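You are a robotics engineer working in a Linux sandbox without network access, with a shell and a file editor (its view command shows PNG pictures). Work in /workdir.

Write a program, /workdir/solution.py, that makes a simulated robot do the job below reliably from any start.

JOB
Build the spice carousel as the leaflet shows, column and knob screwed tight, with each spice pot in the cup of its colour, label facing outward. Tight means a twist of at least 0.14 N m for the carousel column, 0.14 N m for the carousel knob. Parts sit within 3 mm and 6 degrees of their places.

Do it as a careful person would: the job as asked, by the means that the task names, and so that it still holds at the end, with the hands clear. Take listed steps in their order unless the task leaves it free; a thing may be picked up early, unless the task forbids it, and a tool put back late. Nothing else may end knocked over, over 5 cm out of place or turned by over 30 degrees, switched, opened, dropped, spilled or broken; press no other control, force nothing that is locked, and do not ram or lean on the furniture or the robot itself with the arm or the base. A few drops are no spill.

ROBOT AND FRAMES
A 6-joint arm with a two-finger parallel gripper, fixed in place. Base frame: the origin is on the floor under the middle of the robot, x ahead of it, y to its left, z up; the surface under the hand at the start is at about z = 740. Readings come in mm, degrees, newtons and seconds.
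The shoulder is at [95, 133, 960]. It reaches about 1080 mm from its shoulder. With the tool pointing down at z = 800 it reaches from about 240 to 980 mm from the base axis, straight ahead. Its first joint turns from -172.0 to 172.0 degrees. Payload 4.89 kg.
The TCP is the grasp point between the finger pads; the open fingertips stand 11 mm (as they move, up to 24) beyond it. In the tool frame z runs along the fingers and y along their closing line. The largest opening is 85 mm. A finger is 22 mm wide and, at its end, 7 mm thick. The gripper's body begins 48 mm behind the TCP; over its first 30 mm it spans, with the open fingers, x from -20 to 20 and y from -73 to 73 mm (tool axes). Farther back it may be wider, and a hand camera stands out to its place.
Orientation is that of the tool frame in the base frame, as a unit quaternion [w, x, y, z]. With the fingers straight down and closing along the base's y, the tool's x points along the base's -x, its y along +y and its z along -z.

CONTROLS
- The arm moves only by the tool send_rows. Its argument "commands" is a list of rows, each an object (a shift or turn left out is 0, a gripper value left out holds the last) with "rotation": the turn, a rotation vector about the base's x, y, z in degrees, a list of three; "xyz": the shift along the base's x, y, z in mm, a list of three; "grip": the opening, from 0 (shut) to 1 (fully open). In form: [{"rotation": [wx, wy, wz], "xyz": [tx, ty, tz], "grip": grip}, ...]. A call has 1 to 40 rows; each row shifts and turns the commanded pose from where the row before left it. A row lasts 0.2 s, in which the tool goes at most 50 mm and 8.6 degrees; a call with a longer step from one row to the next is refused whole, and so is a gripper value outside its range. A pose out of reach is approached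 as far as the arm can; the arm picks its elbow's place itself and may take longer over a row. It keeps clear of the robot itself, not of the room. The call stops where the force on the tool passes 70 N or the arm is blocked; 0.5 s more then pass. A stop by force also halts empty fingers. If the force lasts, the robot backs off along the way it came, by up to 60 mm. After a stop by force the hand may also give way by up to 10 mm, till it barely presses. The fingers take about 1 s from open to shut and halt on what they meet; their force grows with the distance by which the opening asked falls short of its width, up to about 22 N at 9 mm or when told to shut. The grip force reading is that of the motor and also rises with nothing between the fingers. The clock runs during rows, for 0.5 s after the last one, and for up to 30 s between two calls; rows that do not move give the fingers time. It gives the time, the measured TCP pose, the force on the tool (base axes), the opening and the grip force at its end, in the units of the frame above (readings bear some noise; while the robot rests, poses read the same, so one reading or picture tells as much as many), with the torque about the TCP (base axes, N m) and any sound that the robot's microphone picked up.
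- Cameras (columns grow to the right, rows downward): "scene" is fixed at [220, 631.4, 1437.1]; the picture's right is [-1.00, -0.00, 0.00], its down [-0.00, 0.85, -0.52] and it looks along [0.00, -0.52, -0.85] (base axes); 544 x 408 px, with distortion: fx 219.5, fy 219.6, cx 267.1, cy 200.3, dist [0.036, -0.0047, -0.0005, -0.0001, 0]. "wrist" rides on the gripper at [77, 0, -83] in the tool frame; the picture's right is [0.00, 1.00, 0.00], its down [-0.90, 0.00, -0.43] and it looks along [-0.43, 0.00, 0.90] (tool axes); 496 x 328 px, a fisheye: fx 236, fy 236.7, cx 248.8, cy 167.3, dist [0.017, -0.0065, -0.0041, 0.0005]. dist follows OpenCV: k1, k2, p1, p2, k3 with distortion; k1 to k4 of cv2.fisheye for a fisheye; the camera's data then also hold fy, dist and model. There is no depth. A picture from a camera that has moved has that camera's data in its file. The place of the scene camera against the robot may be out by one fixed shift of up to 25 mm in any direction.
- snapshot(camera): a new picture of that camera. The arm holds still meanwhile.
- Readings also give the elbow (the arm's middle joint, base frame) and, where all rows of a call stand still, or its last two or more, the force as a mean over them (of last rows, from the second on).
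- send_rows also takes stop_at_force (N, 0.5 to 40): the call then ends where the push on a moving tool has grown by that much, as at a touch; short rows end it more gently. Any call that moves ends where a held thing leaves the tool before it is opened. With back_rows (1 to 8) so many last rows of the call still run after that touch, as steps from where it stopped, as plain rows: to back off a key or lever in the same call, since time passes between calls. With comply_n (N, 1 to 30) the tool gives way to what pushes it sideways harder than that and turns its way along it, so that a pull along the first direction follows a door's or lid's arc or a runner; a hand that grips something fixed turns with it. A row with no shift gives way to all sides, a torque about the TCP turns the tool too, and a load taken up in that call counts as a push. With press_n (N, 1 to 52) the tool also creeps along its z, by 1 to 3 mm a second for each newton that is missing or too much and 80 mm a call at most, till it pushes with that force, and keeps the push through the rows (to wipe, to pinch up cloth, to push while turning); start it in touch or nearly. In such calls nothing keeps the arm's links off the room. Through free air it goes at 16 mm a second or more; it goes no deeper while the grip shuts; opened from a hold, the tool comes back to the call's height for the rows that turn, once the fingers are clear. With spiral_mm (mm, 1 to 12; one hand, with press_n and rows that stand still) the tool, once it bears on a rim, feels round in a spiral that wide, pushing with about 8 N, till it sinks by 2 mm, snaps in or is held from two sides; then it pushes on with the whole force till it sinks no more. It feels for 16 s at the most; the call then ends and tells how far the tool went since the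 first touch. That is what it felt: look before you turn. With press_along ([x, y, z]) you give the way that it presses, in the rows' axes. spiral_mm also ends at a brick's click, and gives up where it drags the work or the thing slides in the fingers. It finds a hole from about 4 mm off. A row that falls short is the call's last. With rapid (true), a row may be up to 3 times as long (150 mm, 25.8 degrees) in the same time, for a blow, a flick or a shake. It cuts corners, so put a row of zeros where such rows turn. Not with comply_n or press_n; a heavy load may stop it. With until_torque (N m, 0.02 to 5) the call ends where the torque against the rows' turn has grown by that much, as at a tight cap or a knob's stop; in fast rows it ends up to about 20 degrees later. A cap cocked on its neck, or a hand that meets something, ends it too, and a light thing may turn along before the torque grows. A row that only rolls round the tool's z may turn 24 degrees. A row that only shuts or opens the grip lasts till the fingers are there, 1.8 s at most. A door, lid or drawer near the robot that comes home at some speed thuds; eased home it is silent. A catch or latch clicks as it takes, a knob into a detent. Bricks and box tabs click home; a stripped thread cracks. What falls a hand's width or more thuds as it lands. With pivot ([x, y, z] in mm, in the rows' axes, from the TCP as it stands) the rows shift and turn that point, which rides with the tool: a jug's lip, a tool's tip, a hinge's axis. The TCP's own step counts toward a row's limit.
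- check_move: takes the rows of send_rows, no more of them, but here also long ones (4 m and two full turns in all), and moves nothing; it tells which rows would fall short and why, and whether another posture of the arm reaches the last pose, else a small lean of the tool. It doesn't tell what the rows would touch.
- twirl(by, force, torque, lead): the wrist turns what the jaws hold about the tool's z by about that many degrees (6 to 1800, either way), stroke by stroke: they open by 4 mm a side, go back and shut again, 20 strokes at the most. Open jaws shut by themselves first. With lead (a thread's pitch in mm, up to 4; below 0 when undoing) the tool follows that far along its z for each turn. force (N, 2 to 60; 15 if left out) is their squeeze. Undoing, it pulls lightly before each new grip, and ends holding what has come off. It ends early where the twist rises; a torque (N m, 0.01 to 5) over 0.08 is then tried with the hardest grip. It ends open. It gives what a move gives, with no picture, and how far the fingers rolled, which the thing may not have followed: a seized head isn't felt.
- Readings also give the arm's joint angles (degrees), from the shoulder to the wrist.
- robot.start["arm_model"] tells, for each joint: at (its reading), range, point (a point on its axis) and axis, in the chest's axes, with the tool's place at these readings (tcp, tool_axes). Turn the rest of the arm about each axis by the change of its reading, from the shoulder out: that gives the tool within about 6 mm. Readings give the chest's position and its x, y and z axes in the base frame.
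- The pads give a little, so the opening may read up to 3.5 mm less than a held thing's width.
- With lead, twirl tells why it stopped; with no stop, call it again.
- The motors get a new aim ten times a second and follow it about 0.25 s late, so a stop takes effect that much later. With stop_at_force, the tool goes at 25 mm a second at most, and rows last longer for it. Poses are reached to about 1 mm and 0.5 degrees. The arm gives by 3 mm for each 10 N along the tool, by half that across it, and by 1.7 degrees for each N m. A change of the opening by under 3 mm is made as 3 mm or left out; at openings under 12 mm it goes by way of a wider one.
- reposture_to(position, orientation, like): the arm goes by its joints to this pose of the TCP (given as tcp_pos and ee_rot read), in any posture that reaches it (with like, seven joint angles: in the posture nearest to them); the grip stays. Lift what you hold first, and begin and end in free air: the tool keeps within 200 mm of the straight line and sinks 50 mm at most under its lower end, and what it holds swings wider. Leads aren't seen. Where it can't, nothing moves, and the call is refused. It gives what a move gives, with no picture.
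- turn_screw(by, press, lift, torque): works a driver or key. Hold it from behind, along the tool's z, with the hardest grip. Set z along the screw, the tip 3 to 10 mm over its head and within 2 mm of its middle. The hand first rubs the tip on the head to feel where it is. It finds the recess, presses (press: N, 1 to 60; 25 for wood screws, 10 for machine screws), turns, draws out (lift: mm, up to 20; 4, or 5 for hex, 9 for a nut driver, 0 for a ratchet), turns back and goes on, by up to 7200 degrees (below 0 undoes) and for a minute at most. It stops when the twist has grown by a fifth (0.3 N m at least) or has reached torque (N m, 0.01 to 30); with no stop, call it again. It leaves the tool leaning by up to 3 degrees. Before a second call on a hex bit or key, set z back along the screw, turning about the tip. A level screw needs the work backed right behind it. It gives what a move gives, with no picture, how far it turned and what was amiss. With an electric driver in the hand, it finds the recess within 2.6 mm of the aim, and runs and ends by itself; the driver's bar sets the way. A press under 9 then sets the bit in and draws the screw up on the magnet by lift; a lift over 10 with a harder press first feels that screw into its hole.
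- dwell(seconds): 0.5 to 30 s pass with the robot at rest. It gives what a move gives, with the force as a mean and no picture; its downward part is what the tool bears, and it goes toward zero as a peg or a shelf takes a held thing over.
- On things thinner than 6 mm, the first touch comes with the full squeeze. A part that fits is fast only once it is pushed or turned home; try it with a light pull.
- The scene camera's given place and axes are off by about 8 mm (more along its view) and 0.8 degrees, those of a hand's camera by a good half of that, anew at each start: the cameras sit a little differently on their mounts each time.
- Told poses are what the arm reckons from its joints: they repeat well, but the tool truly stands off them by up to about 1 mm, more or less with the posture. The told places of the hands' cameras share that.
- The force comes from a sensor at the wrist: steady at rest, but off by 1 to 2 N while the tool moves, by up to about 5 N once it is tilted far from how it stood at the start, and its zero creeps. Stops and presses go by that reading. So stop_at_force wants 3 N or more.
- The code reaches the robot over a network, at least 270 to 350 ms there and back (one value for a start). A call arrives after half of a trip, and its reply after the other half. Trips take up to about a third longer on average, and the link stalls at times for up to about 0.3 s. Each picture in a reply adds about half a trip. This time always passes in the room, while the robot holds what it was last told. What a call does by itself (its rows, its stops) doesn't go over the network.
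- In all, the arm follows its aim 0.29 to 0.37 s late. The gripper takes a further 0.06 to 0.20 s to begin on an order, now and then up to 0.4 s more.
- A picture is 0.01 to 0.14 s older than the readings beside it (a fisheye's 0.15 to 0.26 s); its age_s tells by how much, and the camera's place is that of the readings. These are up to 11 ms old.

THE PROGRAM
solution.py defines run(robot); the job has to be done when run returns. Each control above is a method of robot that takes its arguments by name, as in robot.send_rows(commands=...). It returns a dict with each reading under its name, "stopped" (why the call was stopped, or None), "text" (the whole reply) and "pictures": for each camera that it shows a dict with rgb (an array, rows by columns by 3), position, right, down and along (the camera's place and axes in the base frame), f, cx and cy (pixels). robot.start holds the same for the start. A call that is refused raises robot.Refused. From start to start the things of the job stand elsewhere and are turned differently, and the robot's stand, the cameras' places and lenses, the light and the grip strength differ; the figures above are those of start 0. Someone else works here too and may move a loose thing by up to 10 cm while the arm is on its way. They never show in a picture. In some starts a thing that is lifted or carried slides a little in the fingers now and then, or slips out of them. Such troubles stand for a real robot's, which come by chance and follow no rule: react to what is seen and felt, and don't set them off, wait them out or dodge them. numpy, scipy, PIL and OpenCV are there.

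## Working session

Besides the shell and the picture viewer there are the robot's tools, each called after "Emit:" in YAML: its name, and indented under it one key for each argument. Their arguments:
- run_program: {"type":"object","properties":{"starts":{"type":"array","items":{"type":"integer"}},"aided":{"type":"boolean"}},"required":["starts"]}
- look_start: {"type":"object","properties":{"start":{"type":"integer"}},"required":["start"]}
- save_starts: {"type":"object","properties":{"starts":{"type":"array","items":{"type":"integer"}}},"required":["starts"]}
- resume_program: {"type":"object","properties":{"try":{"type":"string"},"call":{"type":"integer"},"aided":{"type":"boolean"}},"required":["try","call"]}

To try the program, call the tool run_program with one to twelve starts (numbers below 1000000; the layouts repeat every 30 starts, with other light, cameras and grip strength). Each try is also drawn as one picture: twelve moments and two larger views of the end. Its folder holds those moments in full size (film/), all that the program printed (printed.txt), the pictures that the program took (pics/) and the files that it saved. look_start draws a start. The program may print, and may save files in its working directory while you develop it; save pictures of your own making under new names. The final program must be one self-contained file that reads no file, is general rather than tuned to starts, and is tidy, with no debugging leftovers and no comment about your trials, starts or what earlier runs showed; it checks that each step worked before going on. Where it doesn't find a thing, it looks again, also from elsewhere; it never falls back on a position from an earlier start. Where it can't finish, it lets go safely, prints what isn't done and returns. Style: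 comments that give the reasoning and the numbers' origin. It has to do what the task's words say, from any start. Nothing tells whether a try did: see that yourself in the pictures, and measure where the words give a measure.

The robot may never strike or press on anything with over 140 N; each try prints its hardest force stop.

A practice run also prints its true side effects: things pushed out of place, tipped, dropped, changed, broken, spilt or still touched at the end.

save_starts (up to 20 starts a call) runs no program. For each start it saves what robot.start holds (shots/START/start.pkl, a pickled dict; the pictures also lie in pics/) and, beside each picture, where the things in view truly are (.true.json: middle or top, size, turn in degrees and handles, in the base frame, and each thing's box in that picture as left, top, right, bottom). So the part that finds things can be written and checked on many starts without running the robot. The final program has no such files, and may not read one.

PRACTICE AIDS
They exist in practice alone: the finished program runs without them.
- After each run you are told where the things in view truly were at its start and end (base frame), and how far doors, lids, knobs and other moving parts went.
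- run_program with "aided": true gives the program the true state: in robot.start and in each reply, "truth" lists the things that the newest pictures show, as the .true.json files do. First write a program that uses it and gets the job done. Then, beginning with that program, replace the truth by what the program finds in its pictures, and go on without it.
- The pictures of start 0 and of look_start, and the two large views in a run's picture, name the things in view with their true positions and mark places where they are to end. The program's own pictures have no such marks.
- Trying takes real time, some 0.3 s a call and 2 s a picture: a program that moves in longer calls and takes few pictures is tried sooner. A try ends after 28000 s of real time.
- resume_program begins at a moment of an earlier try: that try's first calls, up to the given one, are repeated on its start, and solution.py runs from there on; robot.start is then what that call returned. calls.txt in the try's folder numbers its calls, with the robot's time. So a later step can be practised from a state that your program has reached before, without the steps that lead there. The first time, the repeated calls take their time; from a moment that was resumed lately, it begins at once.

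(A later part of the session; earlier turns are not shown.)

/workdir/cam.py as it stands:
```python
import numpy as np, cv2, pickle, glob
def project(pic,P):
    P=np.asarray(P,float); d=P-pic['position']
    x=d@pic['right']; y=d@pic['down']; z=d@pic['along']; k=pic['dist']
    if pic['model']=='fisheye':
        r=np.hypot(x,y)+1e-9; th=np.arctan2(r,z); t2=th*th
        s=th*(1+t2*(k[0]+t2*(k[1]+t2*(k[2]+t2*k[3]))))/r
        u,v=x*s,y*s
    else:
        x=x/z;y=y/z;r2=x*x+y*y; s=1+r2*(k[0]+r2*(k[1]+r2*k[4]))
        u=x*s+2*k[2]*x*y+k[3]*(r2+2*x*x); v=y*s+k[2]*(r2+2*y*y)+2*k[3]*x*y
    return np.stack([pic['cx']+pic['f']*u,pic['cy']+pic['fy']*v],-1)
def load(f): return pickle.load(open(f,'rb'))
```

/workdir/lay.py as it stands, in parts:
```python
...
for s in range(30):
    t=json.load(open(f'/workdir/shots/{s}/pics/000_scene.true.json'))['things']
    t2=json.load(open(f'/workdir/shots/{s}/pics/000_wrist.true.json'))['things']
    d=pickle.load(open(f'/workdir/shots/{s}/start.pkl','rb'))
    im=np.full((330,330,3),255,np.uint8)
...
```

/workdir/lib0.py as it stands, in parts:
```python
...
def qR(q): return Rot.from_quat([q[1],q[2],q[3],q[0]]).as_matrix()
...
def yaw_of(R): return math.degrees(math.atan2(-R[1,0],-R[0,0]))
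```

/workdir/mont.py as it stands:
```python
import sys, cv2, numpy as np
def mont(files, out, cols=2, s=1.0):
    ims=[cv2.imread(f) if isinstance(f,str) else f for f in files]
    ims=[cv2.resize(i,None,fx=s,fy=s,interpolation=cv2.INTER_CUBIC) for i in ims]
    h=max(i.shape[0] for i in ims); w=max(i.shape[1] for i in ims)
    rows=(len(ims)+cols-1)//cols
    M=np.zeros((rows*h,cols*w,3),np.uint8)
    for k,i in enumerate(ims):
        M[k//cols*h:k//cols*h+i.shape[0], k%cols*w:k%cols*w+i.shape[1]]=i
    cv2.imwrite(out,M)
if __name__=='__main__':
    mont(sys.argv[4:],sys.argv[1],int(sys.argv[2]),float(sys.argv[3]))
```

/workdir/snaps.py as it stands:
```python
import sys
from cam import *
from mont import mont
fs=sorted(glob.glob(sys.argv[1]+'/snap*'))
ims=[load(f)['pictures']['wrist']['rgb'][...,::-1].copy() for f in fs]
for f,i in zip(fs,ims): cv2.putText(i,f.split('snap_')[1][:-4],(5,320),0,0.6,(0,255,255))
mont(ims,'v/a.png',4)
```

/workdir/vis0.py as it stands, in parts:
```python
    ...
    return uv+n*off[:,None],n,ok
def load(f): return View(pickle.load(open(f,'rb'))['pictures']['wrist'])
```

```bash
cd /workdir; cut -c1-150 runs/010*/printed.txt | head -42; grep "^    " runs/010*/printed.txt | tail -18; ls runs/010*/ | tr '\n' ' '
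```

```text
close 287.3 [803.2, 154.3, 807.4] F [0.9, -0.7, 0.6] T [0.11, 0.12, 0.01] w 44.1 j7 -133.4 
down 300.7 [552.9, 341.3, 833.1] F [0.9, -0.3, 1.0] T [0.04, 0.11, 0.01] w 44.1 j7 -89.5 stopped in row 18: the force on the tool changed by as much 
open 302.2 [552.8, 341.3, 833.1] F [0.5, 0.0, 0.6] T [0.0, 0.08, 0.02] w 56.4 j7 -89.5 
      black carousel wheel [528.0, 403.0, 778.0] -68.0 0 [763.0, 794.0]
      curry pot [553.0, 342.0, 804.0] 21.0 0 [767.0, 841.0]
close 320.5 [186.9, 608.2, 807.6] F [0.3, 0.1, 0.2] T [-0.02, 0.07, 0.03] w 44.1 j7 160.9 
down 342.3 [589.3, 427.7, 834.0] F [0.7, 0.1, 1.1] T [-0.01, 0.11, 0.02] w 44.1 j7 -174.3 stopped in row 17: the force on the tool changed by as much 
open 343.8 [589.3, 427.7, 834.0] F [0.8, 0.7, 0.4] T [-0.08, 0.11, 0.02] w 56.4 j7 -174.3 
      black carousel wheel [529.0, 403.0, 779.0] -68.0 2 [758.0, 799.0]
      pepper pot [591.0, 428.0, 803.0] 110.0 2 [765.0, 841.0]
close 369.8 [774.0, -47.1, 807.4] F [0.7, 0.8, 2.6] T [-0.1, 0.11, 0.02] w 44.1 j7 -71.5 
down 386.5 [504.3, 463.8, 834.2] F [1.1, 0.1, 0.7] T [0.0, 0.15, 0.01] w 44.1 j7 102.1 stopped in row 17: the force on the tool changed by as much 
open 388.0 [504.2, 463.9, 834.2] F [0.7, 0.3, 0.3] T [-0.03, 0.11, 0.01] w 56.4 j7 102.1 
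      black carousel wheel [528.0, 403.0, 778.0] -68.0 0 [763.0, 793.0]
      salt pot [504.0, 464.0, 804.0] -158.0 0 [767.0, 841.0]
close 403.8 [424.9, 580.7, 806.9] F [0.4, 0.3, 0.0] T [-0.06, 0.06, 0.01] w 44.1 j7 -23.4 
STOP 405.6 [424.6, 580.6, 1000.3] F [0.4, 0.3, 0.4] T [-0.04, 0.08, 0.0] w 19.2 j7 -23.3 stopped in row 5: the held thing left the tool; the commande
down 420.8 [467.8, 378.2, 793.0] F [0.6, 0.7, -0.1] T [-0.11, 0.09, -0.01] w 0.0 j7 6.9 
open 423.3 [467.7, 378.2, 793.5] F [0.9, 0.7, 2.7] T [-0.09, 0.12, 0.02] w 58.8 j7 6.9 
      black carousel wheel [528.0, 403.0, 778.0] -68.0 0 [763.0, 793.0]
      chilli pot [249.0, 622.0, 762.0] 71.0 90 [733.0, 791.0]
close 432.9 [790.5, 44.4, 765.0] F [0.1, 0.4, 1.1] T [-0.03, 0.0, 0.0] w 35.7 j7 -7.2 
STOP 434.6 [790.5, 44.1, 956.7] F [0.5, 0.3, 1.6] T [-0.04, 0.11, -0.02] w 0.0 j7 -7.1 stopped in row 5: the held thing left the tool; the commande
down 441.0 [528.6, 402.6, 940.7] F [0.7, 0.5, 0.9] T [-0.04, 0.12, 0.01] w 0.0 j7 -39.2 stopped in row 5: the force on the tool changed by as much a
spiral 458.5 [526.8, 406.1, 940.8] F [-0.6, -0.9, 9.4] T [-0.06, 0.13, 0.0] w 0.0 j7 -38.8 
down 459.9 [526.5, 406.1, 940.8] F [0.1, 0.0, 1.2] T [-0.06, 0.08, 0.0] w 0.0 j7 -38.7 stopped in row 3: the force on the tool changed by as much a
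open 461.8 [526.4, 406.5, 940.3] F [0.3, 1.0, 0.7] T [-0.12, 0.07, 0.0] w 50.1 j7 -38.7 
close 470.6 [591.7, 132.0, 772.0] F [0.2, 0.3, 0.8] T [-0.03, 0.12, -0.02] w 31.5 j7 -14.2 
down 481.5 [528.9, 403.0, 934.7] F [0.3, -0.6, -0.7] T [-0.05, 0.14, 0.0] w 31.5 j7 -38.6 stopped in row 13: the force on the tool changed by as much 
spiral 490.2 [528.9, 401.9, 896.8] F [0.3, 1.2, 0.7] T [-0.03, 0.07, 0.0] w 31.2 j7 -38.5 stopped in row 5: it sank and bears again, or is held from t
down 491.7 [528.9, 401.8, 896.8] F [0.6, 0.5, 0.4] T [-0.03, 0.09, -0.02] w 31.2 j7 -38.4 stopped in row 3: the force on the tool changed by as much a
open 492.9 [528.9, 401.8, 896.9] F [0.2, 0.7, 0.4] T [-0.09, 0.04, -0.01] w 45.6 j7 -38.4 
close 500.6 [427.7, 270.2, 768.6] F [0.5, 0.1, 1.1] T [0.0, 0.1, 0.03] w 29.7 j7 -10.5 
down 509.2 [528.6, 402.6, 941.4] F [2.6, 3.6, 0.3] T [0.04, 0.14, -0.01] w 29.7 j7 -1.6 stopped in row 11: the force on the tool changed by as much 
twirl 573.9 [528.8, 402.9, 939.2] F [0.9, 0.2, 0.7] T [-0.04, 0.15, -0.02] w 44.4 j7 148.4 
1050.0
close 592.8 [360.5, 713.3, 806.8] F [0.6, 0.1, 0.9] T [-0.03, 0.07, -0.01] w 44.1 j7 -106.8 
down 609.9 [468.7, 376.8, 935.3] F [0.7, 0.4, 1.3] T [-0.05, 0.12, 0.01] w 43.5 j7 5.4 stopped in row 21: the force on the tool changed by as much 
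open 611.4 [468.7, 376.8, 935.3] F [0.7, 0.9, 1.2] T [-0.12, 0.14, 0.02] w 56.4 j7 5.4 
close 628.2 [236.8, 698.1, 808.1] F [0.4, 0.8, 1.3] T [-0.13, 0.08, 0.01] w 44.1 j7 137.0 
down 646.9 [554.4, 342.4, 936.0] F [1.3, 0.8, 1.4] T [-0.09, 0.17, 0.0] w 44.1 j7 -90.8 stopped in row 21: the force on the tool changed by as much 
open 648.3 [554.4, 342.4, 936.1] F [1.0, 1.0, 1.2] T [-0.16, 0.15, 0.0] w 56.4 j7 -90.8 
      black carousel wheel [528.0, 403.0, 778.0] -68.0 0 [763.0, 794.0]
      curry pot [553.0, 342.0, 804.0] 21.0 0 [767.0, 841.0]
      black carousel wheel [529.0, 403.0, 779.0] -68.0 2 [758.0, 799.0]
      pepper pot [591.0, 428.0, 803.0] 110.0 2 [765.0, 841.0]
      black carousel wheel [528.0, 403.0, 778.0] -68.0 0 [763.0, 793.0]
      salt pot [504.0, 464.0, 804.0] -158.0 0 [767.0, 841.0]
      black carousel wheel [528.0, 403.0, 778.0] -68.0 0 [763.0, 793.0]
      chilli pot [249.0, 622.0, 762.0] 71.0 90 [733.0, 791.0]
calls.txt film film.png pics printed.txt snap_001_col_done.pkl snap_002_pot.pkl snap_003_pot_pre.pkl snap_004_pot_held.pkl snap_005_over.pkl snap_006_pot_over.pkl snap_007_pot_done.pkl snap_008_pot.pkl snap_009_pot_pre.pkl snap_010_pot_held.pkl snap_011_over.pkl snap_012_pot_over.pkl snap_013_pot_done.pkl snap_014_pot.pkl snap_015_pot_pre.pkl snap_016_pot_held.pkl snap_017_over.pkl snap_018_pot_over.pkl snap_019_pot_done.pkl snap_020_pot.pkl snap_021_pot_pre.pkl snap_022_pot_held.pkl snap_023_over.pkl snap_024_pot_over.pkl snap_025_pot_done.pkl snap_026_be_over.pkl snap_027_be_done.pkl snap_028_ww.pkl snap_029_ww_held.pkl snap_030_ww_done.pkl snap_031_knob.pkl snap_032_knob_held.pkl snap_033_knob_over.pkl snap_034_knob_down.pkl snap_035_knob.pkl snap_036_pot.pkl snap_037_pot_pre.pkl snap_038_pot_held.pkl snap_039_over.pkl snap_040_pot_over.pkl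 snap_041_pot_done.pkl snap_042_pot.pkl snap_043_pot_pre.pkl snap_044_pot_held.pkl snap_045_over.pkl snap_046_pot_over.pkl snap_047_pot_done.pkl snap_048_pot.pkl snap_049_pot_pre.pkl snap_050_pot_held.pkl snap_051_over.pkl snap_052_pot_over.pkl snap_053_pot_done.pkl snap_054_pot.pkl snap_055_pot_pre.pkl snap_056_pot_held.pkl snap_057_over.pkl snap_058_pot_over.pkl snap_059_pot_done.pkl solution.py 
```

View /workdir/runs/010_start1/film.png

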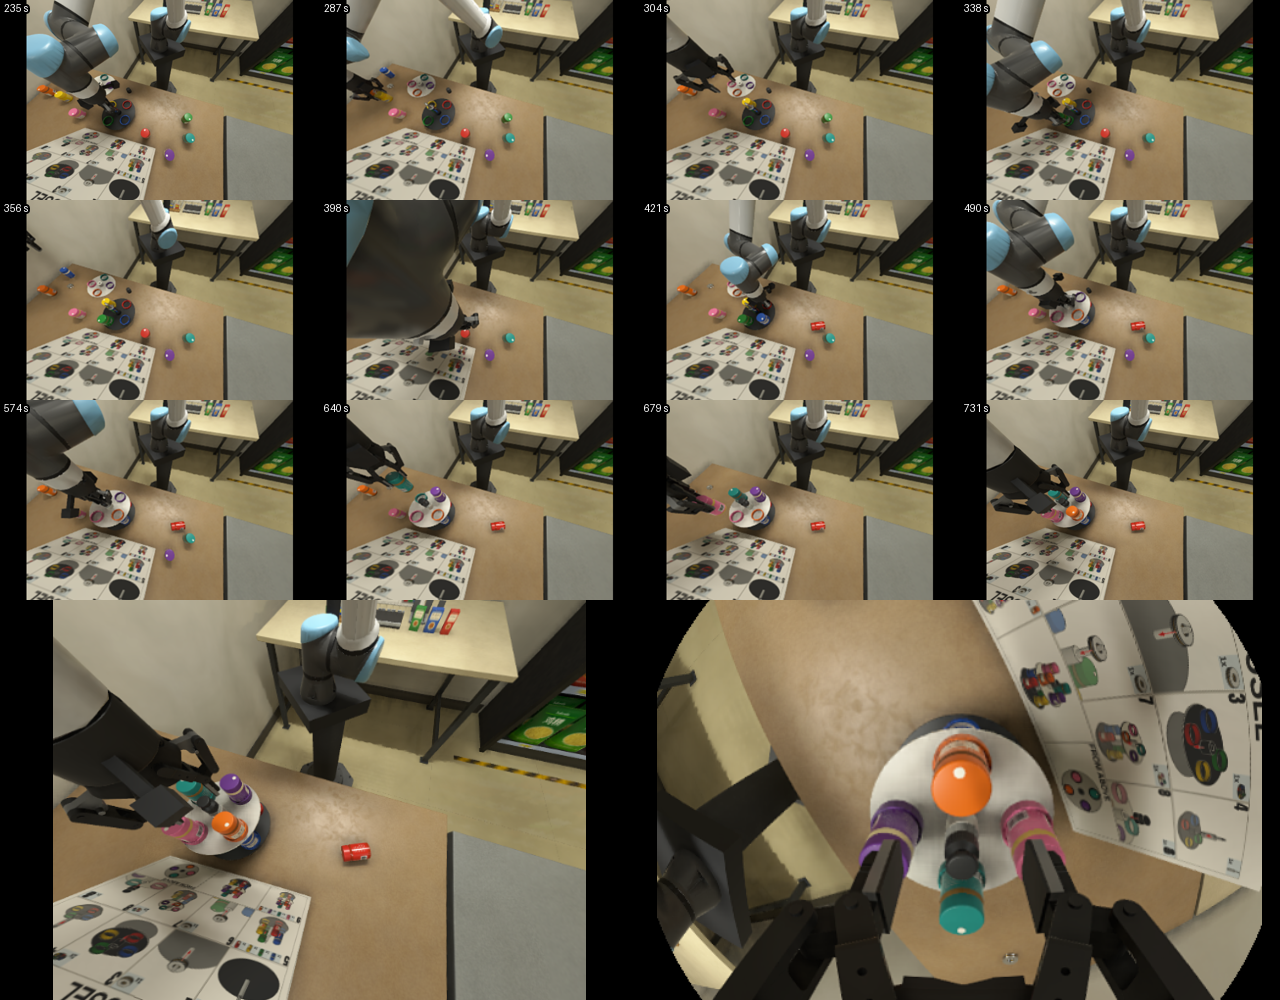

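```bash
cd /workdir; cat > t.py <<'E'
from cam import *
from mont import mont
import json
ims=[]
for s in (0,3,6,8,12,14,17,20,26,2,13,29):
    d=load(f'shots/{s}/start.pkl'); p=d['pictures']['scene']
    a,b=np.meshgrid(np.arange(1000,-1000,-4.),np.arange(1300,-100,-4.))
    P=np.stack([(b-a)*.7071,(b+a)*.7071,740+0*a],-1)
    m=project(p,P).astype(np.float32); m[((P-p['position'])@p['along'])<0.45*np.linalg.norm(P-p['position'],axis=2)]=-9
    im=cv2.remap(p['rgb'][...,::-1],m[...,0],m[...,1],cv2.INTER_LINEAR)
    for k in range(-800,1000,200): cv2.putText(im,str(k),(int((1000-k)/4)-10,345),0,0.35,(0,255,255)); cv2.line(im,(int((1000-k)/4),0),(int((1000-k)/4),335),(0,255,255)) if k in(-800,800,0) else 0
    for k in range(0,1300,200): cv2.putText(im,str(k),(0,int((1300-k)/4)),0,0.35,(0,255,255))
    for t in json.load(open(f'shots/{s}/pics/000_scene.true.json'))['things']:
        c=t['centre']; cv2.circle(im,(int((1000-(c[1]-c[0])*.7071)/4),int((1300-(c[1]+c[0])*.7071)/4)),2,(255,0,255),-1)
    cv2.putText(im,str(s),(40,20),0,0.6,(0,0,255))
    ims.append(im)
mont(ims,'v/a.png',3)
mn=[]
for s in range(30):
    T=json.load(open(f'shots/{s}/pics/000_scene.true.json'))['things']; c=np.array([t['centre'] for t in T if t['name']!='leaflet'])
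    a=(c[:,1]-c[:,0])*.7071; b=(c[:,1]+c[:,0])*.7071; mn.append((a.min(),a.max(),b.min(),b.max()))
print(np.min(mn,0),np.max(mn,0))
E
python3 t.py
```

```text
[-655.4817  312.5382  316.0737  639.2184] [-390.3192  532.4463  525.3753  882.4608]
```

View /workdir/v/a.png

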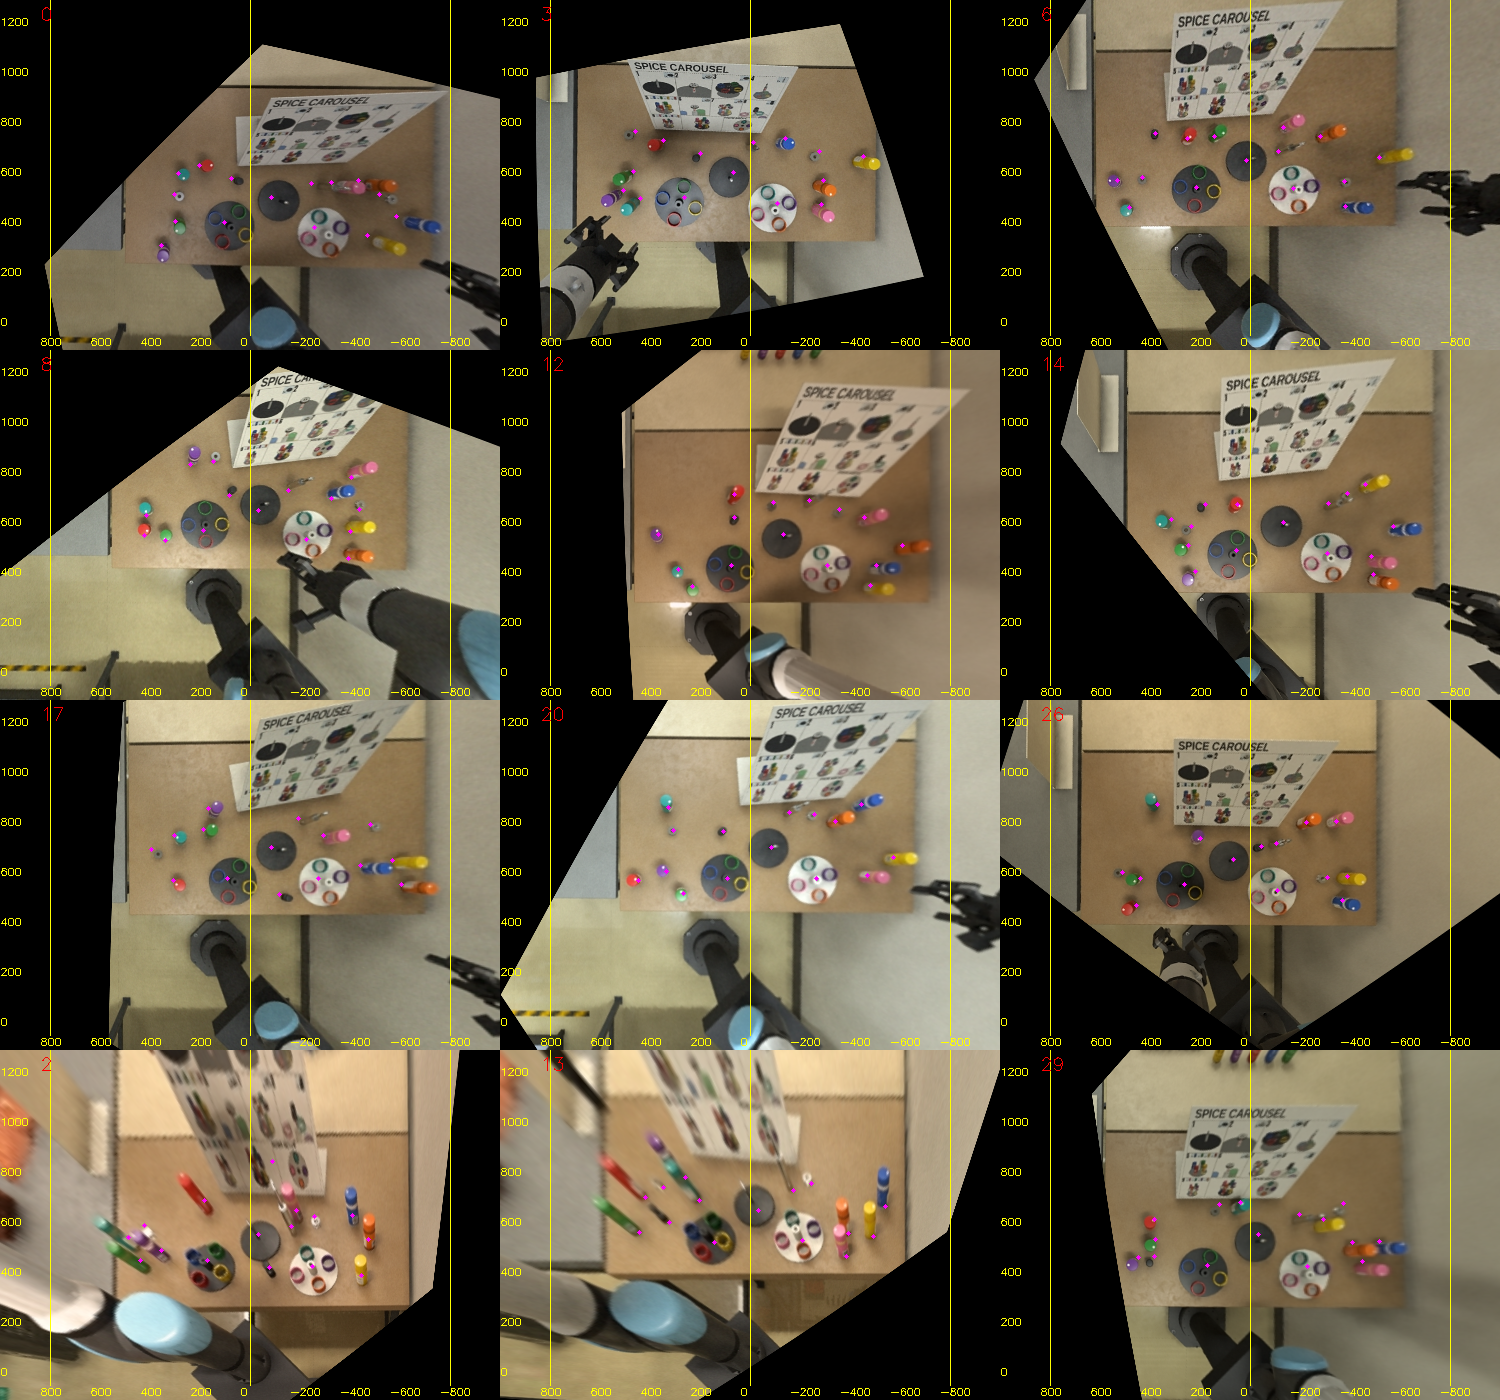

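```bash
cd /workdir; mkdir -p src
cat > collect.py <<'E'
import numpy as np, cv2, math, pickle
from scipy.spatial.transform import Rotation as Rot
def unit(v): return np.asarray(v,float)/np.linalg.norm(v)
def Rz(a): return Rot.from_euler('z',a,degrees=True).as_matrix()
def ori(yaw,pitch=0): return Rz(yaw)@Rot.from_euler('y',-pitch,degrees=True).as_matrix()@np.diag([-1.,1,-1])
def frame(p,z):
    w=p-242*z-[60,0,960]; j=math.atan2(w[1],w[0])-math.asin(134/math.hypot(w[0],w[1])); n=np.array([-math.sin(j),math.cos(j),0])
    u=unit(np.cross(n,z)); return np.column_stack([u,np.cross(z,u),z]),np.linalg.norm(w+100*u-134*n)
def roll(p,R):
    M=frame(p,R[:,2])[0].T@R; return math.degrees(math.atan2(M[1,0],M[0,0]))
def run(robot):
    S=dict(p=np.array(robot.start['tcp_pos']),R=np.array(robot.start['arm_model']['tool_axes']).T,n=0,last=robot.start)
    def go(p,R=None,grip=None):
        p=np.array(p,float); p0,R0=S['p'],S['R']; R=R0 if R is None else R
        r0,r1=roll(p0,R0),roll(p,R)
        n=max(1,math.ceil(np.linalg.norm(p-p0)/45),math.ceil(abs(r1-r0)/7))
        while True:
            P=[p0+(p-p0)*k/n for k in range(n+1)]
            Rs=[frame(P[k],unit(R0[:,2]+(R[:,2]-R0[:,2])*k/n))[0]@Rz(r0+(r1-r0)*k/n) for k in range(n+1)]
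            W=[Rot.from_matrix(b@a.T).as_rotvec(degrees=True) for a,b in zip(Rs,Rs[1:])]
            if max(np.linalg.norm(w) for w in W)<8.5: break
            n+=1
        rows=[{'xyz':list((p-p0)/n),'rotation':list(w)} for w in W]+[{},{}]
        if grip is not None: rows[0]['grip']=grip/85
        while rows:
            S['last']=robot.send_rows(commands=rows[:40]); rows=rows[40:]
            if S['last']['stopped']: print('STOP',S['last']['stopped'],p); raise SystemExit
        S['p'],S['R']=p,R
    def snap(tag):
        r=robot.snapshot(camera='wrist'); S['n']+=1
        pickle.dump(dict(r,tcp_pos=S['last']['tcp_pos'],width=S['last']['width'],ee_rot=S['last']['ee_rot']),open(f"snap_{S['n']:03d}_{tag}.pkl",'wb')); return r
    T={}
    def note(r):
        for t in r['truth']: T[t['name']+(str(int(t['centre'][1]>t['centre'][0])) if 'bear' in t['name'] else '')]=t
    note(robot.start)
    go([*S['p'][:2],1060])
    for az in (10,45,80):
        go([60+430*math.cos(math.radians(az)),430*math.sin(math.radians(az)),1060],ori(az,8)); note(snap('first'))
    B=np.array(T['carousel base']['centre'][:2]); u=np.array([-.7071,.7071]); v=np.array([.7071,.7071])
    def pull(p,R):
        p=np.array(p,float)
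        while frame(p,R[:,2])[1]>795: p[:2]-=10*unit(p[:2]-[60,0])
        return p
    for db,As in ((140,(400,130,-130,-400)),(-130,(-400,-130,130,400))):
        for a in As:
            R=ori(45); go(pull([*(B+u*a+v*db),1050],R),R); note(snap('survey'))
    go([*(B-v*30),1050])
    for yaw,pitch in ((45,0),(-45,0),(135,0),(45,25)):
        R=ori(yaw,pitch); go(np.array([*B,760])-R[:,2]*160,R); note(snap('cal'))
    go([*B,940],ori(45))
    for n,z in (('carousel column',890),('carousel knob',845),('thrust bearing0',845),('thrust bearing1',845),('chilli pot',850),('five spice pot',850),('black carousel wheel',845)):
        c=np.array(T[n]['centre'][:2]); R=ori(math.degrees(math.atan2(c[1],c[0]-60)))
        go([*(B-v*100),940]); p=pull([*c,940],R); go(p,R,60); go([*p[:2],z]); note(snap(n.replace(' ','_'))); go(p)
E
cp collect.py solution.py
```

```text
(no output)
```

Emit:
run_program:
  starts: [0,2,3]
  aided: true

```text
start 0: the program ran to its end; ended at 131 s after 68 calls; force stops 0; side effects: none; picture: runs/011_start0/film.png
truly, at the start (base frame, mm): carousel base middle [421.0, 301.0, 773.0], turned -45.0 degrees; thrust bearing middle [156.0, 582.0, 744.0], turned -158.0 degrees; black carousel wheel middle [216.0, 362.0, 755.0], turned -72.0 degrees; chilli pot middle [308.0, 596.0, 777.0], turned 51.0 degrees; curry pot middle [584.0, -79.0, 777.0], turned -144.0 degrees; pepper pot middle [83.0, 505.0, 777.0], turned -100.0 degrees; salt pot middle [723.0, -108.0, 777.0], turned -9.0 degrees; thrust bearing middle [736.0, 3.0, 744.0], turned 130.0 degrees; white carousel wheel middle [458.0, 91.0, 755.0], turned -25.0 degrees; five spice pot middle [715.0, 100.0, 777.0], turned 100.0 degrees; garlic pot middle [-28.0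, 475.0, 777.0], turned -55.0 degrees; cumin pot middle [226.0, 632.0, 777.0], turned -45.0 degrees; ginger pot middle [633.0, 172.0, 777.0], turned -158.0 degrees; carousel column middle [576.0, 227.0, 801.0], turned -23.0 degrees; carousel knob middle [360.0, 467.0, 758.0], turned -84.0 degrees
truly, at the end (base frame, mm): carousel base middle [421.0, 301.0, 773.0], turned -45.0 degrees; thrust bearing middle [156.0, 582.0, 744.0], turned -158.0 degrees; black carousel wheel middle [216.0, 362.0, 755.0], turned -72.0 degrees; chilli pot middle [308.0, 596.0, 777.0], turned 51.0 degrees; curry pot middle [584.0, -79.0, 777.0], turned -144.0 degrees; pepper pot middle [83.0, 505.0, 777.0], turned -100.0 degrees; salt pot middle [723.0, -108.0, 777.0], turned -9.0 degrees; thrust bearing middle [736.0, 3.0, 744.0], turned 130.0 degrees; white carousel wheel middle [458.0, 91.0, 755.0], turned -25.0 degrees; five spice pot middle [715.0, 100.0, 777.0], turned 100.0 degrees; garlic pot middle [-28.0, 475.0, 777.0], turned -55.0 degrees; cumin pot middle [226.0, 632.0, 777.0], turned -45.0 degrees; ginger pot middle [633.0, 172.0, 777.0], turned -158.0 degrees; carousel column middle [576.0, 227.0, 801.0], turned -23.0 degrees; carousel knob middle [360.0, 467.0, 758.0], turned -84.0 degrees; leaflet middle [621.0, 439.0, 873.0], turned -42.0 degrees

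start 2: the program ran to its end; ended at 131 s after 68 calls; force stops 0; side effects: none; picture: runs/011_start2/film.png
truly, at the start (base frame, mm): carousel base middle [421.0, 371.0, 773.0], turned -45.0 degrees; thrust bearing middle [127.0, 721.0, 744.0], turned -177.0 degrees; black carousel wheel middle [204.0, 443.0, 755.0], turned -75.0 degrees; chilli pot middle [363.0, 622.0, 777.0], turned 152.0 degrees; curry pot middle [595.0, -33.0, 777.0], turned -76.0 degrees; pepper pot middle [13.0, 634.0, 777.0], turned 137.0 degrees; salt pot middle [742.0, 161.0, 777.0], turned -151.0 degrees; thrust bearing middle [632.0, 265.0, 744.0], turned 36.0 degrees; white carousel wheel middle [484.0, 132.0, 755.0], turned -24.0 degrees; five spice pot middle [719.0, 48.0, 777.0], turned -123.0 degrees; garlic pot middle [102.0, 600.0, 777.0], turned -140.0 degrees; cumin pot middle [45.0, 730.0, 777.0], turned 45.0 degrees; ginger pot middle [595.0, 334.0, 777.0], turned -121.0 degrees; carousel column middle [539.0, 303.0, 801.0], turned -48.0 degrees; carousel knob middle [360.0, 248.0, 758.0], turned 94.0 degrees; leaflet middle [666.0, 540.0, 873.0], turned -48.0 degrees
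truly, at the end (base frame, mm): carousel base middle [504.0, 398.0, 773.0], turned -48.0 degrees; thrust bearing middle [127.0, 721.0, 744.0], turned -177.0 degrees; black carousel wheel middle [204.0, 443.0, 755.0], turned -75.0 degrees; chilli pot middle [363.0, 622.0, 777.0], turned 152.0 degrees; curry pot middle [595.0, -33.0, 777.0], turned -76.0 degrees; pepper pot middle [13.0, 634.0, 777.0], turned 137.0 degrees; salt pot middle [742.0, 161.0, 777.0], turned -151.0 degrees; thrust bearing middle [632.0, 265.0, 744.0], turned 36.0 degrees; white carousel wheel middle [484.0, 132.0, 755.0], turned -24.0 degrees; five spice pot middle [719.0, 48.0, 777.0], turned -123.0 degrees; garlic pot middle [102.0, 600.0, 777.0], turned -140.0 degrees; cumin pot middle [45.0, 730.0, 777.0], turned 45.0 degrees; ginger pot middle [595.0, 334.0, 777.0], turned -121.0 degrees; carousel column middle [539.0, 303.0, 801.0], turned -48.0 degrees; carousel knob middle [360.0, 248.0, 758.0], turned 94.0 degrees; leaflet middle [666.0, 540.0, 873.0], turned -48.0 degrees

start 3: the program ran to its end; ended at 128 s after 68 calls; force stops 0; side effects: none; picture: runs/011_start3/film.png
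truly, at the start (base frame, mm): carousel base middle [385.0, 477.0, 773.0], turned -45.0 degrees; thrust bearing middle [222.0, 872.0, 744.0], turned -68.0 degrees; black carousel wheel middle [176.0, 545.0, 755.0], turned -61.0 degrees; chilli pot middle [277.0, 765.0, 777.0], turned -113.0 degrees; curry pot middle [798.0, 156.0, 777.0], turned 170.0 degrees; pepper pot middle [105.0, 764.0, 777.0], turned 12.0 degrees; salt pot middle [626.0, 428.0, 777.0], turned 65.0 degrees; thrust bearing middle [686.0, 295.0, 744.0], turned 177.0 degrees; white carousel wheel middle [423.0, 267.0, 755.0], turned -25.0 degrees; five spice pot middle [615.0, 201.0, 777.0], turned -48.0 degrees; garlic pot middle [23.0, 739.0, 777.0], turned -68.0 degrees; cumin pot middle [49.0, 668.0, 777.0], turned -130.0 degrees; ginger pot middle [545.0, 139.0, 777.0], turned -19.0 degrees; carousel column middle [525.0, 506.0, 801.0], turned -56.0 degrees; carousel knob middle [346.0, 624.0, 758.0], turned 52.0 degrees
truly, at the end (base frame, mm): carousel base middle [385.0, 477.0, 773.0], turned -45.0 degrees; thrust bearing middle [222.0, 872.0, 744.0], turned -68.0 degrees; black carousel wheel middle [176.0, 545.0, 755.0], turned -61.0 degrees; chilli pot middle [277.0, 765.0, 777.0], turned -113.0 degrees; curry pot middle [798.0, 156.0, 777.0], turned 170.0 degrees; pepper pot middle [105.0, 764.0, 777.0], turned 12.0 degrees; salt pot middle [626.0, 428.0, 777.0], turned 65.0 degrees; thrust bearing middle [686.0, 295.0, 744.0], turned 177.0 degrees; white carousel wheel middle [423.0, 267.0, 755.0], turned -25.0 degrees; five spice pot middle [615.0, 201.0, 777.0], turned -48.0 degrees; garlic pot middle [23.0, 739.0, 777.0], turned -68.0 degrees; cumin pot middle [49.0,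 668.0, 777.0], turned -130.0 degrees; ginger pot middle [545.0, 139.0, 777.0], turned -19.0 degrees; carousel column middle [525.0, 506.0, 801.0], turned -56.0 degrees; carousel knob middle [346.0, 624.0, 758.0], turned 52.0 degrees; leaflet middle [525.0, 732.0, 873.0], turned -47.0 degrees
```

```bash
cd /workdir; python3 snaps.py runs/011_start0; df -h . | tail -1
```

```text
/dev/vda        252G  1.6G   80G   2% /
```

View /workdir/v/a.png

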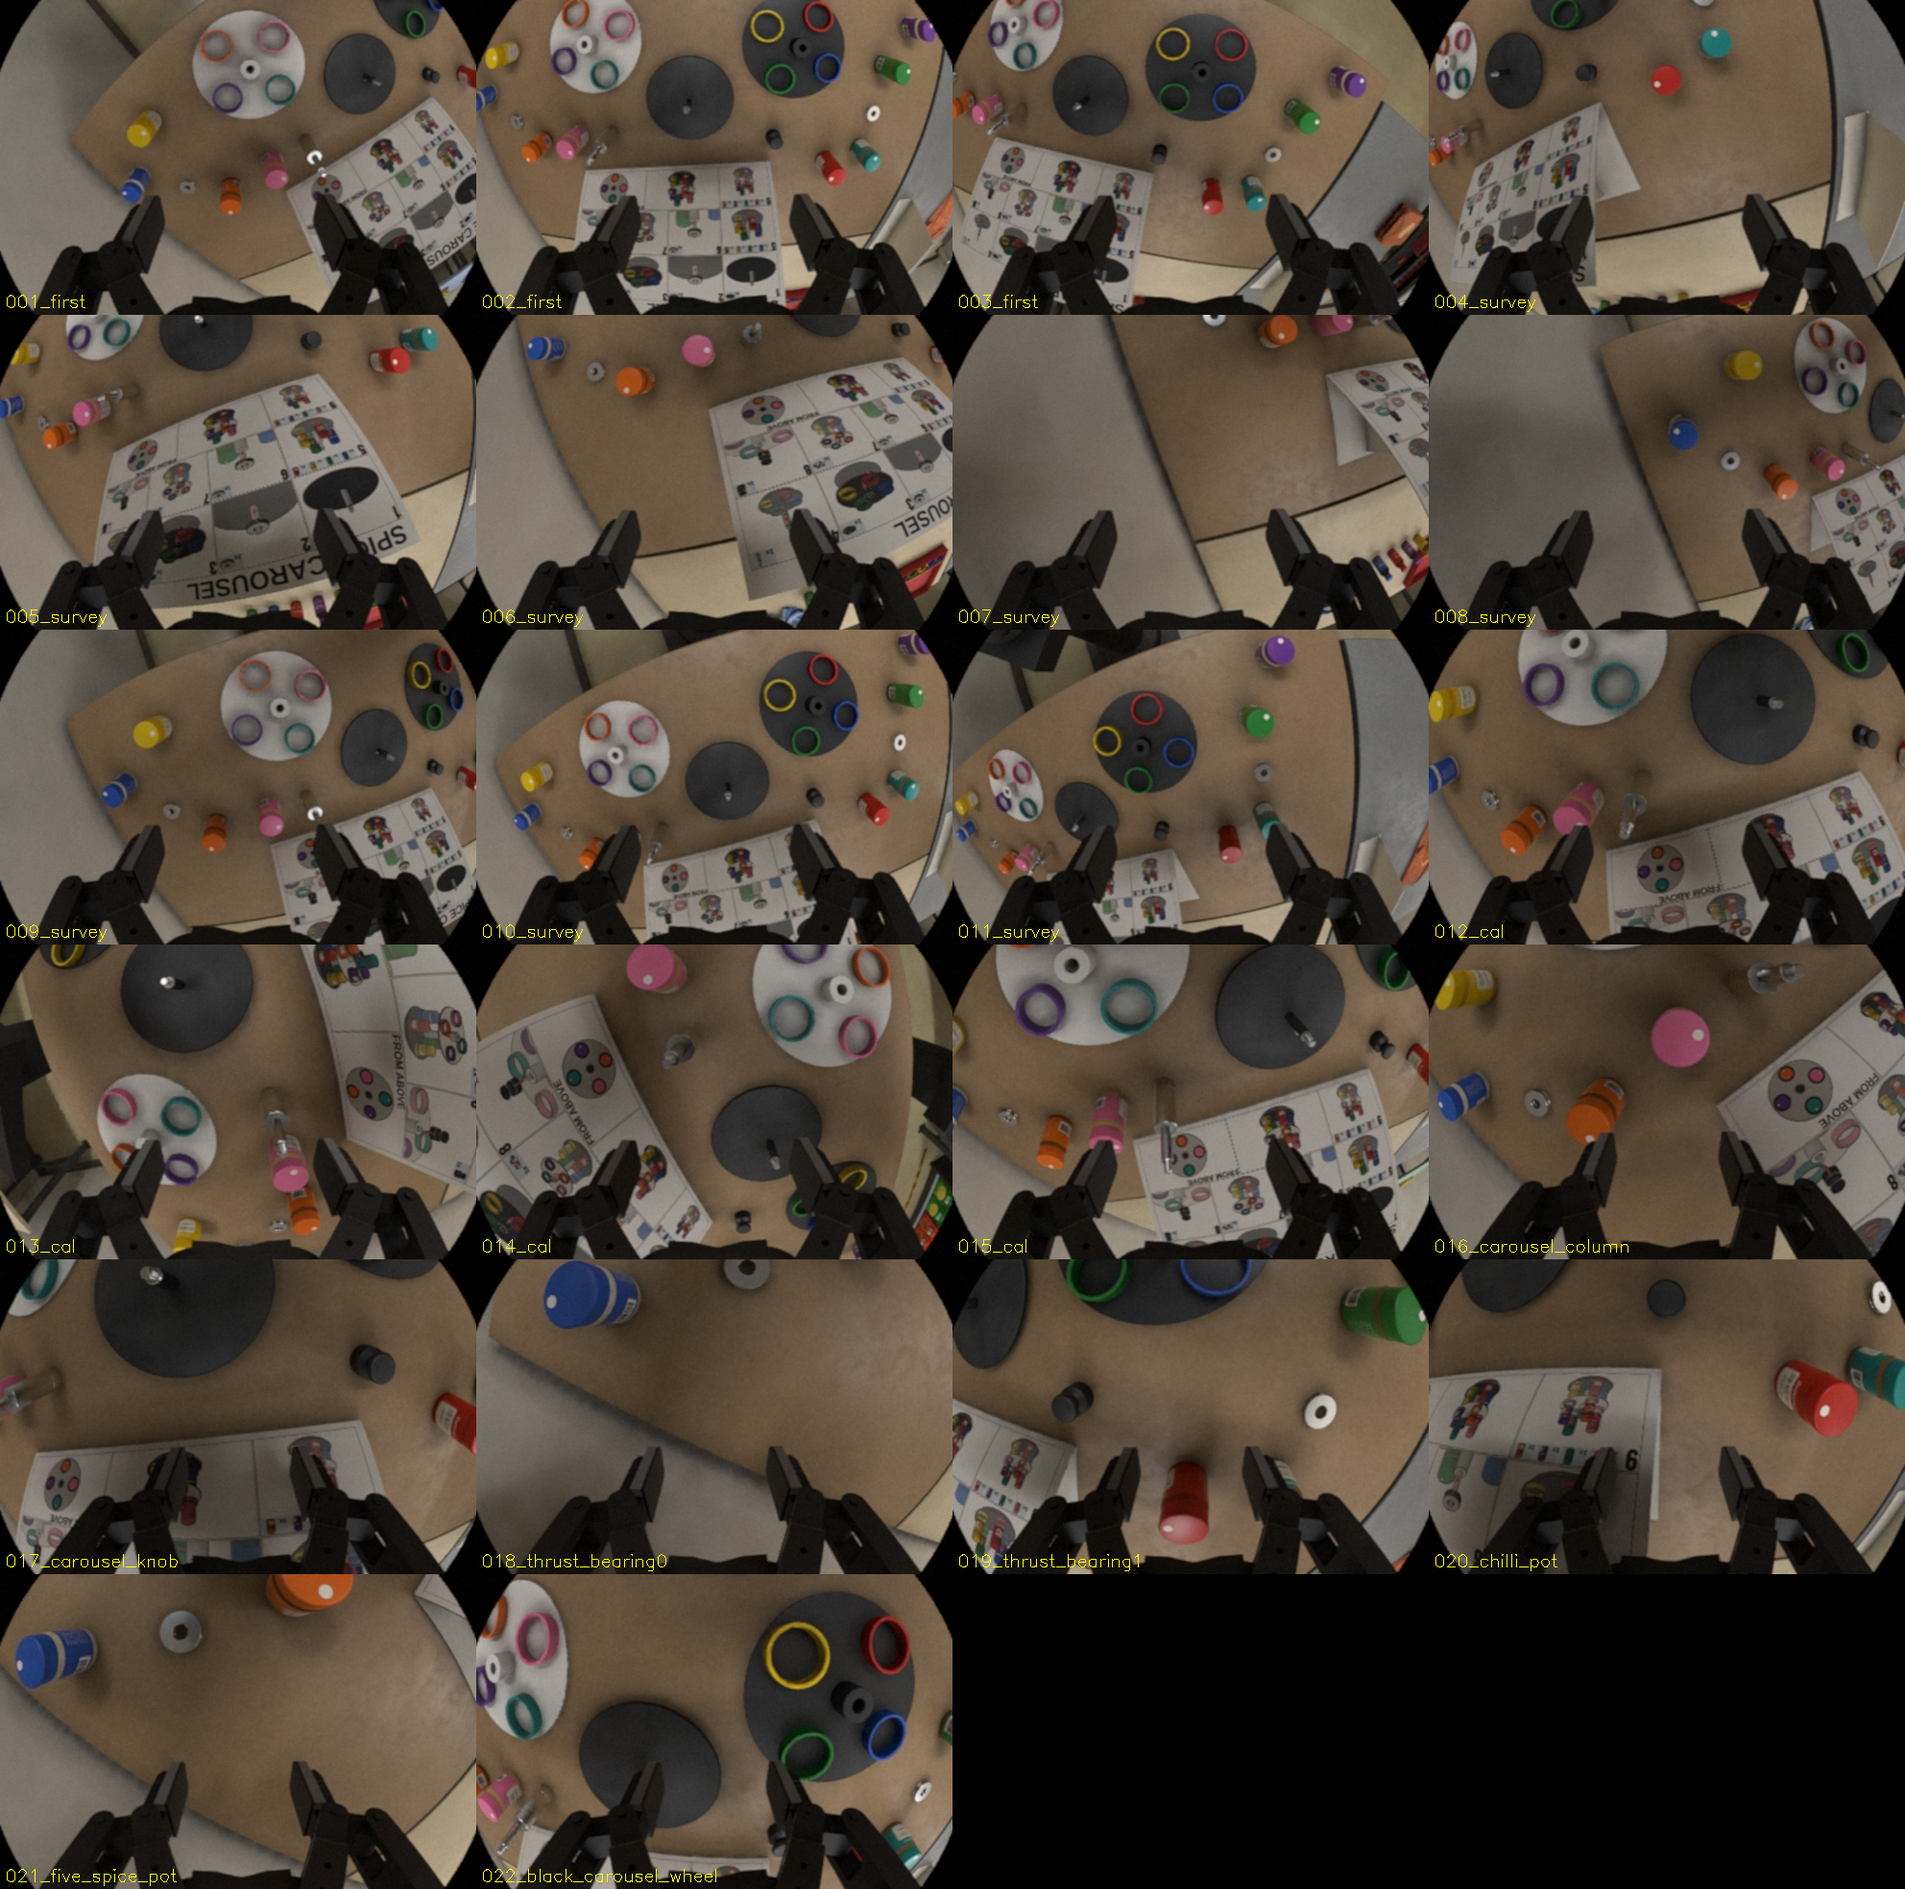

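```bash
cd /workdir; python3 - <<'E'
import pickle,glob,numpy as np
from lib0 import qR,yaw_of
for run in ('runs/011_start0','runs/011_start2'):
  for f in sorted(glob.glob(run+'/snap*'))[:16]:
    d=pickle.load(open(f,'rb')); print(f[-18:],d['tcp_pos'],round(yaw_of(qR(d['ee_rot'])),1),d['pictures']['wrist']['position'],[t['centre'] for t in d['truth'] if 'base' in t['name']])
E
head -14 runs/011_start0/calls.txt; cat runs/011_start0/printed.txt
```

```text
snap_001_first.pkl [483.6, 75.0, 1060.1] 10.1 [ 397.    58.6 1132.2] [[421.0, 301.0, 773.0]]
snap_002_first.pkl [363.8, 304.0, 1060.1] 44.9 [ 301.1  240.4 1132. ] [[421.0, 301.0, 773.0]]
snap_003_first.pkl [241.8, 366.8, 1059.9] 62.7 [ 201.5  287.6 1132.2] [[421.0, 301.0, 773.0]]
nap_004_survey.pkl [344.3, 627.0, 1049.7] 27.9 [ 274.2  592.2 1133.1] [[421.0, 301.0, 773.0]]
nap_005_survey.pkl [535.3, 435.9, 1050.4] 27.7 [ 465.2  401.5 1133.8] [[421.0, 301.0, 773.0]]
nap_006_survey.pkl [718.9, 252.3, 1049.7] 27.8 [ 649.1  217.5 1133.4] [[421.0, 301.0, 773.0]]
nap_007_survey.pkl [909.6, 61.8, 1050.1] 27.8 [ 839.6   26.8 1133.9] [[421.0, 301.0, 773.0]]
nap_008_survey.pkl [718.6, -128.8, 1050.1] 27.7 [ 648.  -163.1 1133.4] [[421.0, 301.0, 773.0]]
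nap_009_survey.pkl [527.8, 61.9, 1049.9] 27.8 [ 457.9   27.2 1133.4] [[421.0, 301.0, 773.0]]
nap_010_survey.pkl [344.6, 245.1, 1050.3] 27.7 [ 274.4  210.6 1133.9] [[421.0, 301.0, 773.0]]
nap_011_survey.pkl [153.2, 436.1, 1050.4] 28.1 [  83.5  401.1 1133.4] [[421.0, 301.0, 773.0]]
0/snap_012_cal.pkl [528.5, 245.4, 920.3] 27.9 [ 458.4  210.9 1003.9] [[421.0, 301.0, 773.0]]
0/snap_013_cal.pkl [529.3, 245.3, 920.2] -62.2 [ 495.9  313.3 1003.7] [[421.0, 301.0, 773.0]]
0/snap_014_cal.pkl [529.0, 245.8, 920.4] 117.8 [ 561.4  174.7 1004.1] [[421.0, 301.0, 773.0]]
0/snap_015_cal.pkl [480.8, 197.3, 905.2] 26.0 [390.7 143.  950.6] [[421.0, 301.0, 773.0]]
arousel_column.pkl [683.3, 171.2, 891.3] 6.7 [605.6 163.8 974.5] [[421.0, 301.0, 773.0]]
snap_001_first.pkl [484.1, 74.5, 1059.8] 9.8 [ 396.5   58.5 1131.8] [[421.0, 371.0, 773.0]]
snap_002_first.pkl [364.4, 304.1, 1060.0] 44.8 [ 301.2  241.  1131.8] [[421.0, 371.0, 773.0]]
snap_003_first.pkl [242.6, 366.9, 1059.7] 62.4 [ 202.1  288.1 1132. ] [[421.0, 371.0, 773.0]]
nap_004_survey.pkl [345.0, 696.1, 1050.2] 27.9 [ 274.1  662.2 1133.4] [[421.0, 371.0, 773.0]]
nap_005_survey.pkl [536.2, 505.8, 1050.6] 27.9 [ 466.   471.7 1134. ] [[421.0, 371.0, 773.0]]
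nap_006_survey.pkl [719.4, 322.4, 1050.1] 27.9 [ 649.2  288.  1133.6] [[421.0, 371.0, 773.0]]
nap_007_survey.pkl [910.3, 131.5, 1050.5] 27.8 [ 839.9   97.3 1133.6] [[421.0, 371.0, 773.0]]
nap_008_survey.pkl [719.1, -59.4, 1050.3] 27.7 [ 648.6  -93.5 1133.6] [[421.0, 371.0, 773.0]]
nap_009_survey.pkl [528.1, 131.2, 1049.9] 27.7 [ 457.8   97.4 1134. ] [[421.0, 371.0, 773.0]]
nap_010_survey.pkl [345.2, 315.1, 1050.3] 27.7 [ 274.1  280.9 1133.2] [[421.0, 371.0, 773.0]]
nap_011_survey.pkl [154.0, 505.3, 1050.5] 27.8 [  83.6  471.8 1133.6] [[421.0, 371.0, 773.0]]
2/snap_012_cal.pkl [529.8, 314.9, 920.6] 27.7 [ 459.2  281.2 1003.7] [[421.0, 371.0, 773.0]]
2/snap_013_cal.pkl [529.6, 315.0, 920.6] -62.3 [ 495.7  384.  1003.4] [[421.0, 371.0, 773.0]]
2/snap_014_cal.pkl [529.7, 315.4, 920.7] 117.7 [ 561.9  245.1 1004. ] [[421.0, 371.0, 773.0]]
2/snap_015_cal.pkl [481.3, 267.4, 905.1] 26.0 [390.7 213.7 950.4] [[421.0, 371.0, 773.0]]
arousel_column.pkl [647.0, 246.3, 890.3] 15.2 [570.9 228.1 973.8] [[421.0, 371.0, 773.0]]
1 1.7 s send_rows
2 3.5 s send_rows
3 3.8 s snapshot
4 6.6 s send_rows
5 6.9 s snapshot
6 8.8 s send_rows
7 9.1 s snapshot
8 12.1 s send_rows
9 12.4 s snapshot
10 15.2 s send_rows
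11 15.5 s snapshot
12 18.4 s send_rows
13 18.7 s snapshot
14 21.4 s send_rows
```

```bash
cd /workdir; sed -e "s/            if S\['last'\]\['stopped'\]:/            if np.linalg.norm(S['last']['tcp_pos']-p)>3 and not rows: print(S['last']['text'],S['last'].keys(),chk); return\n&/" -e "s/        while rows:/        chk=robot.check_move(commands=rows[:40])\n&/" -e "s/    B=np.array(T\['carousel base.*/    return/" collect.py > solution.py
```

```text
(no output)
```

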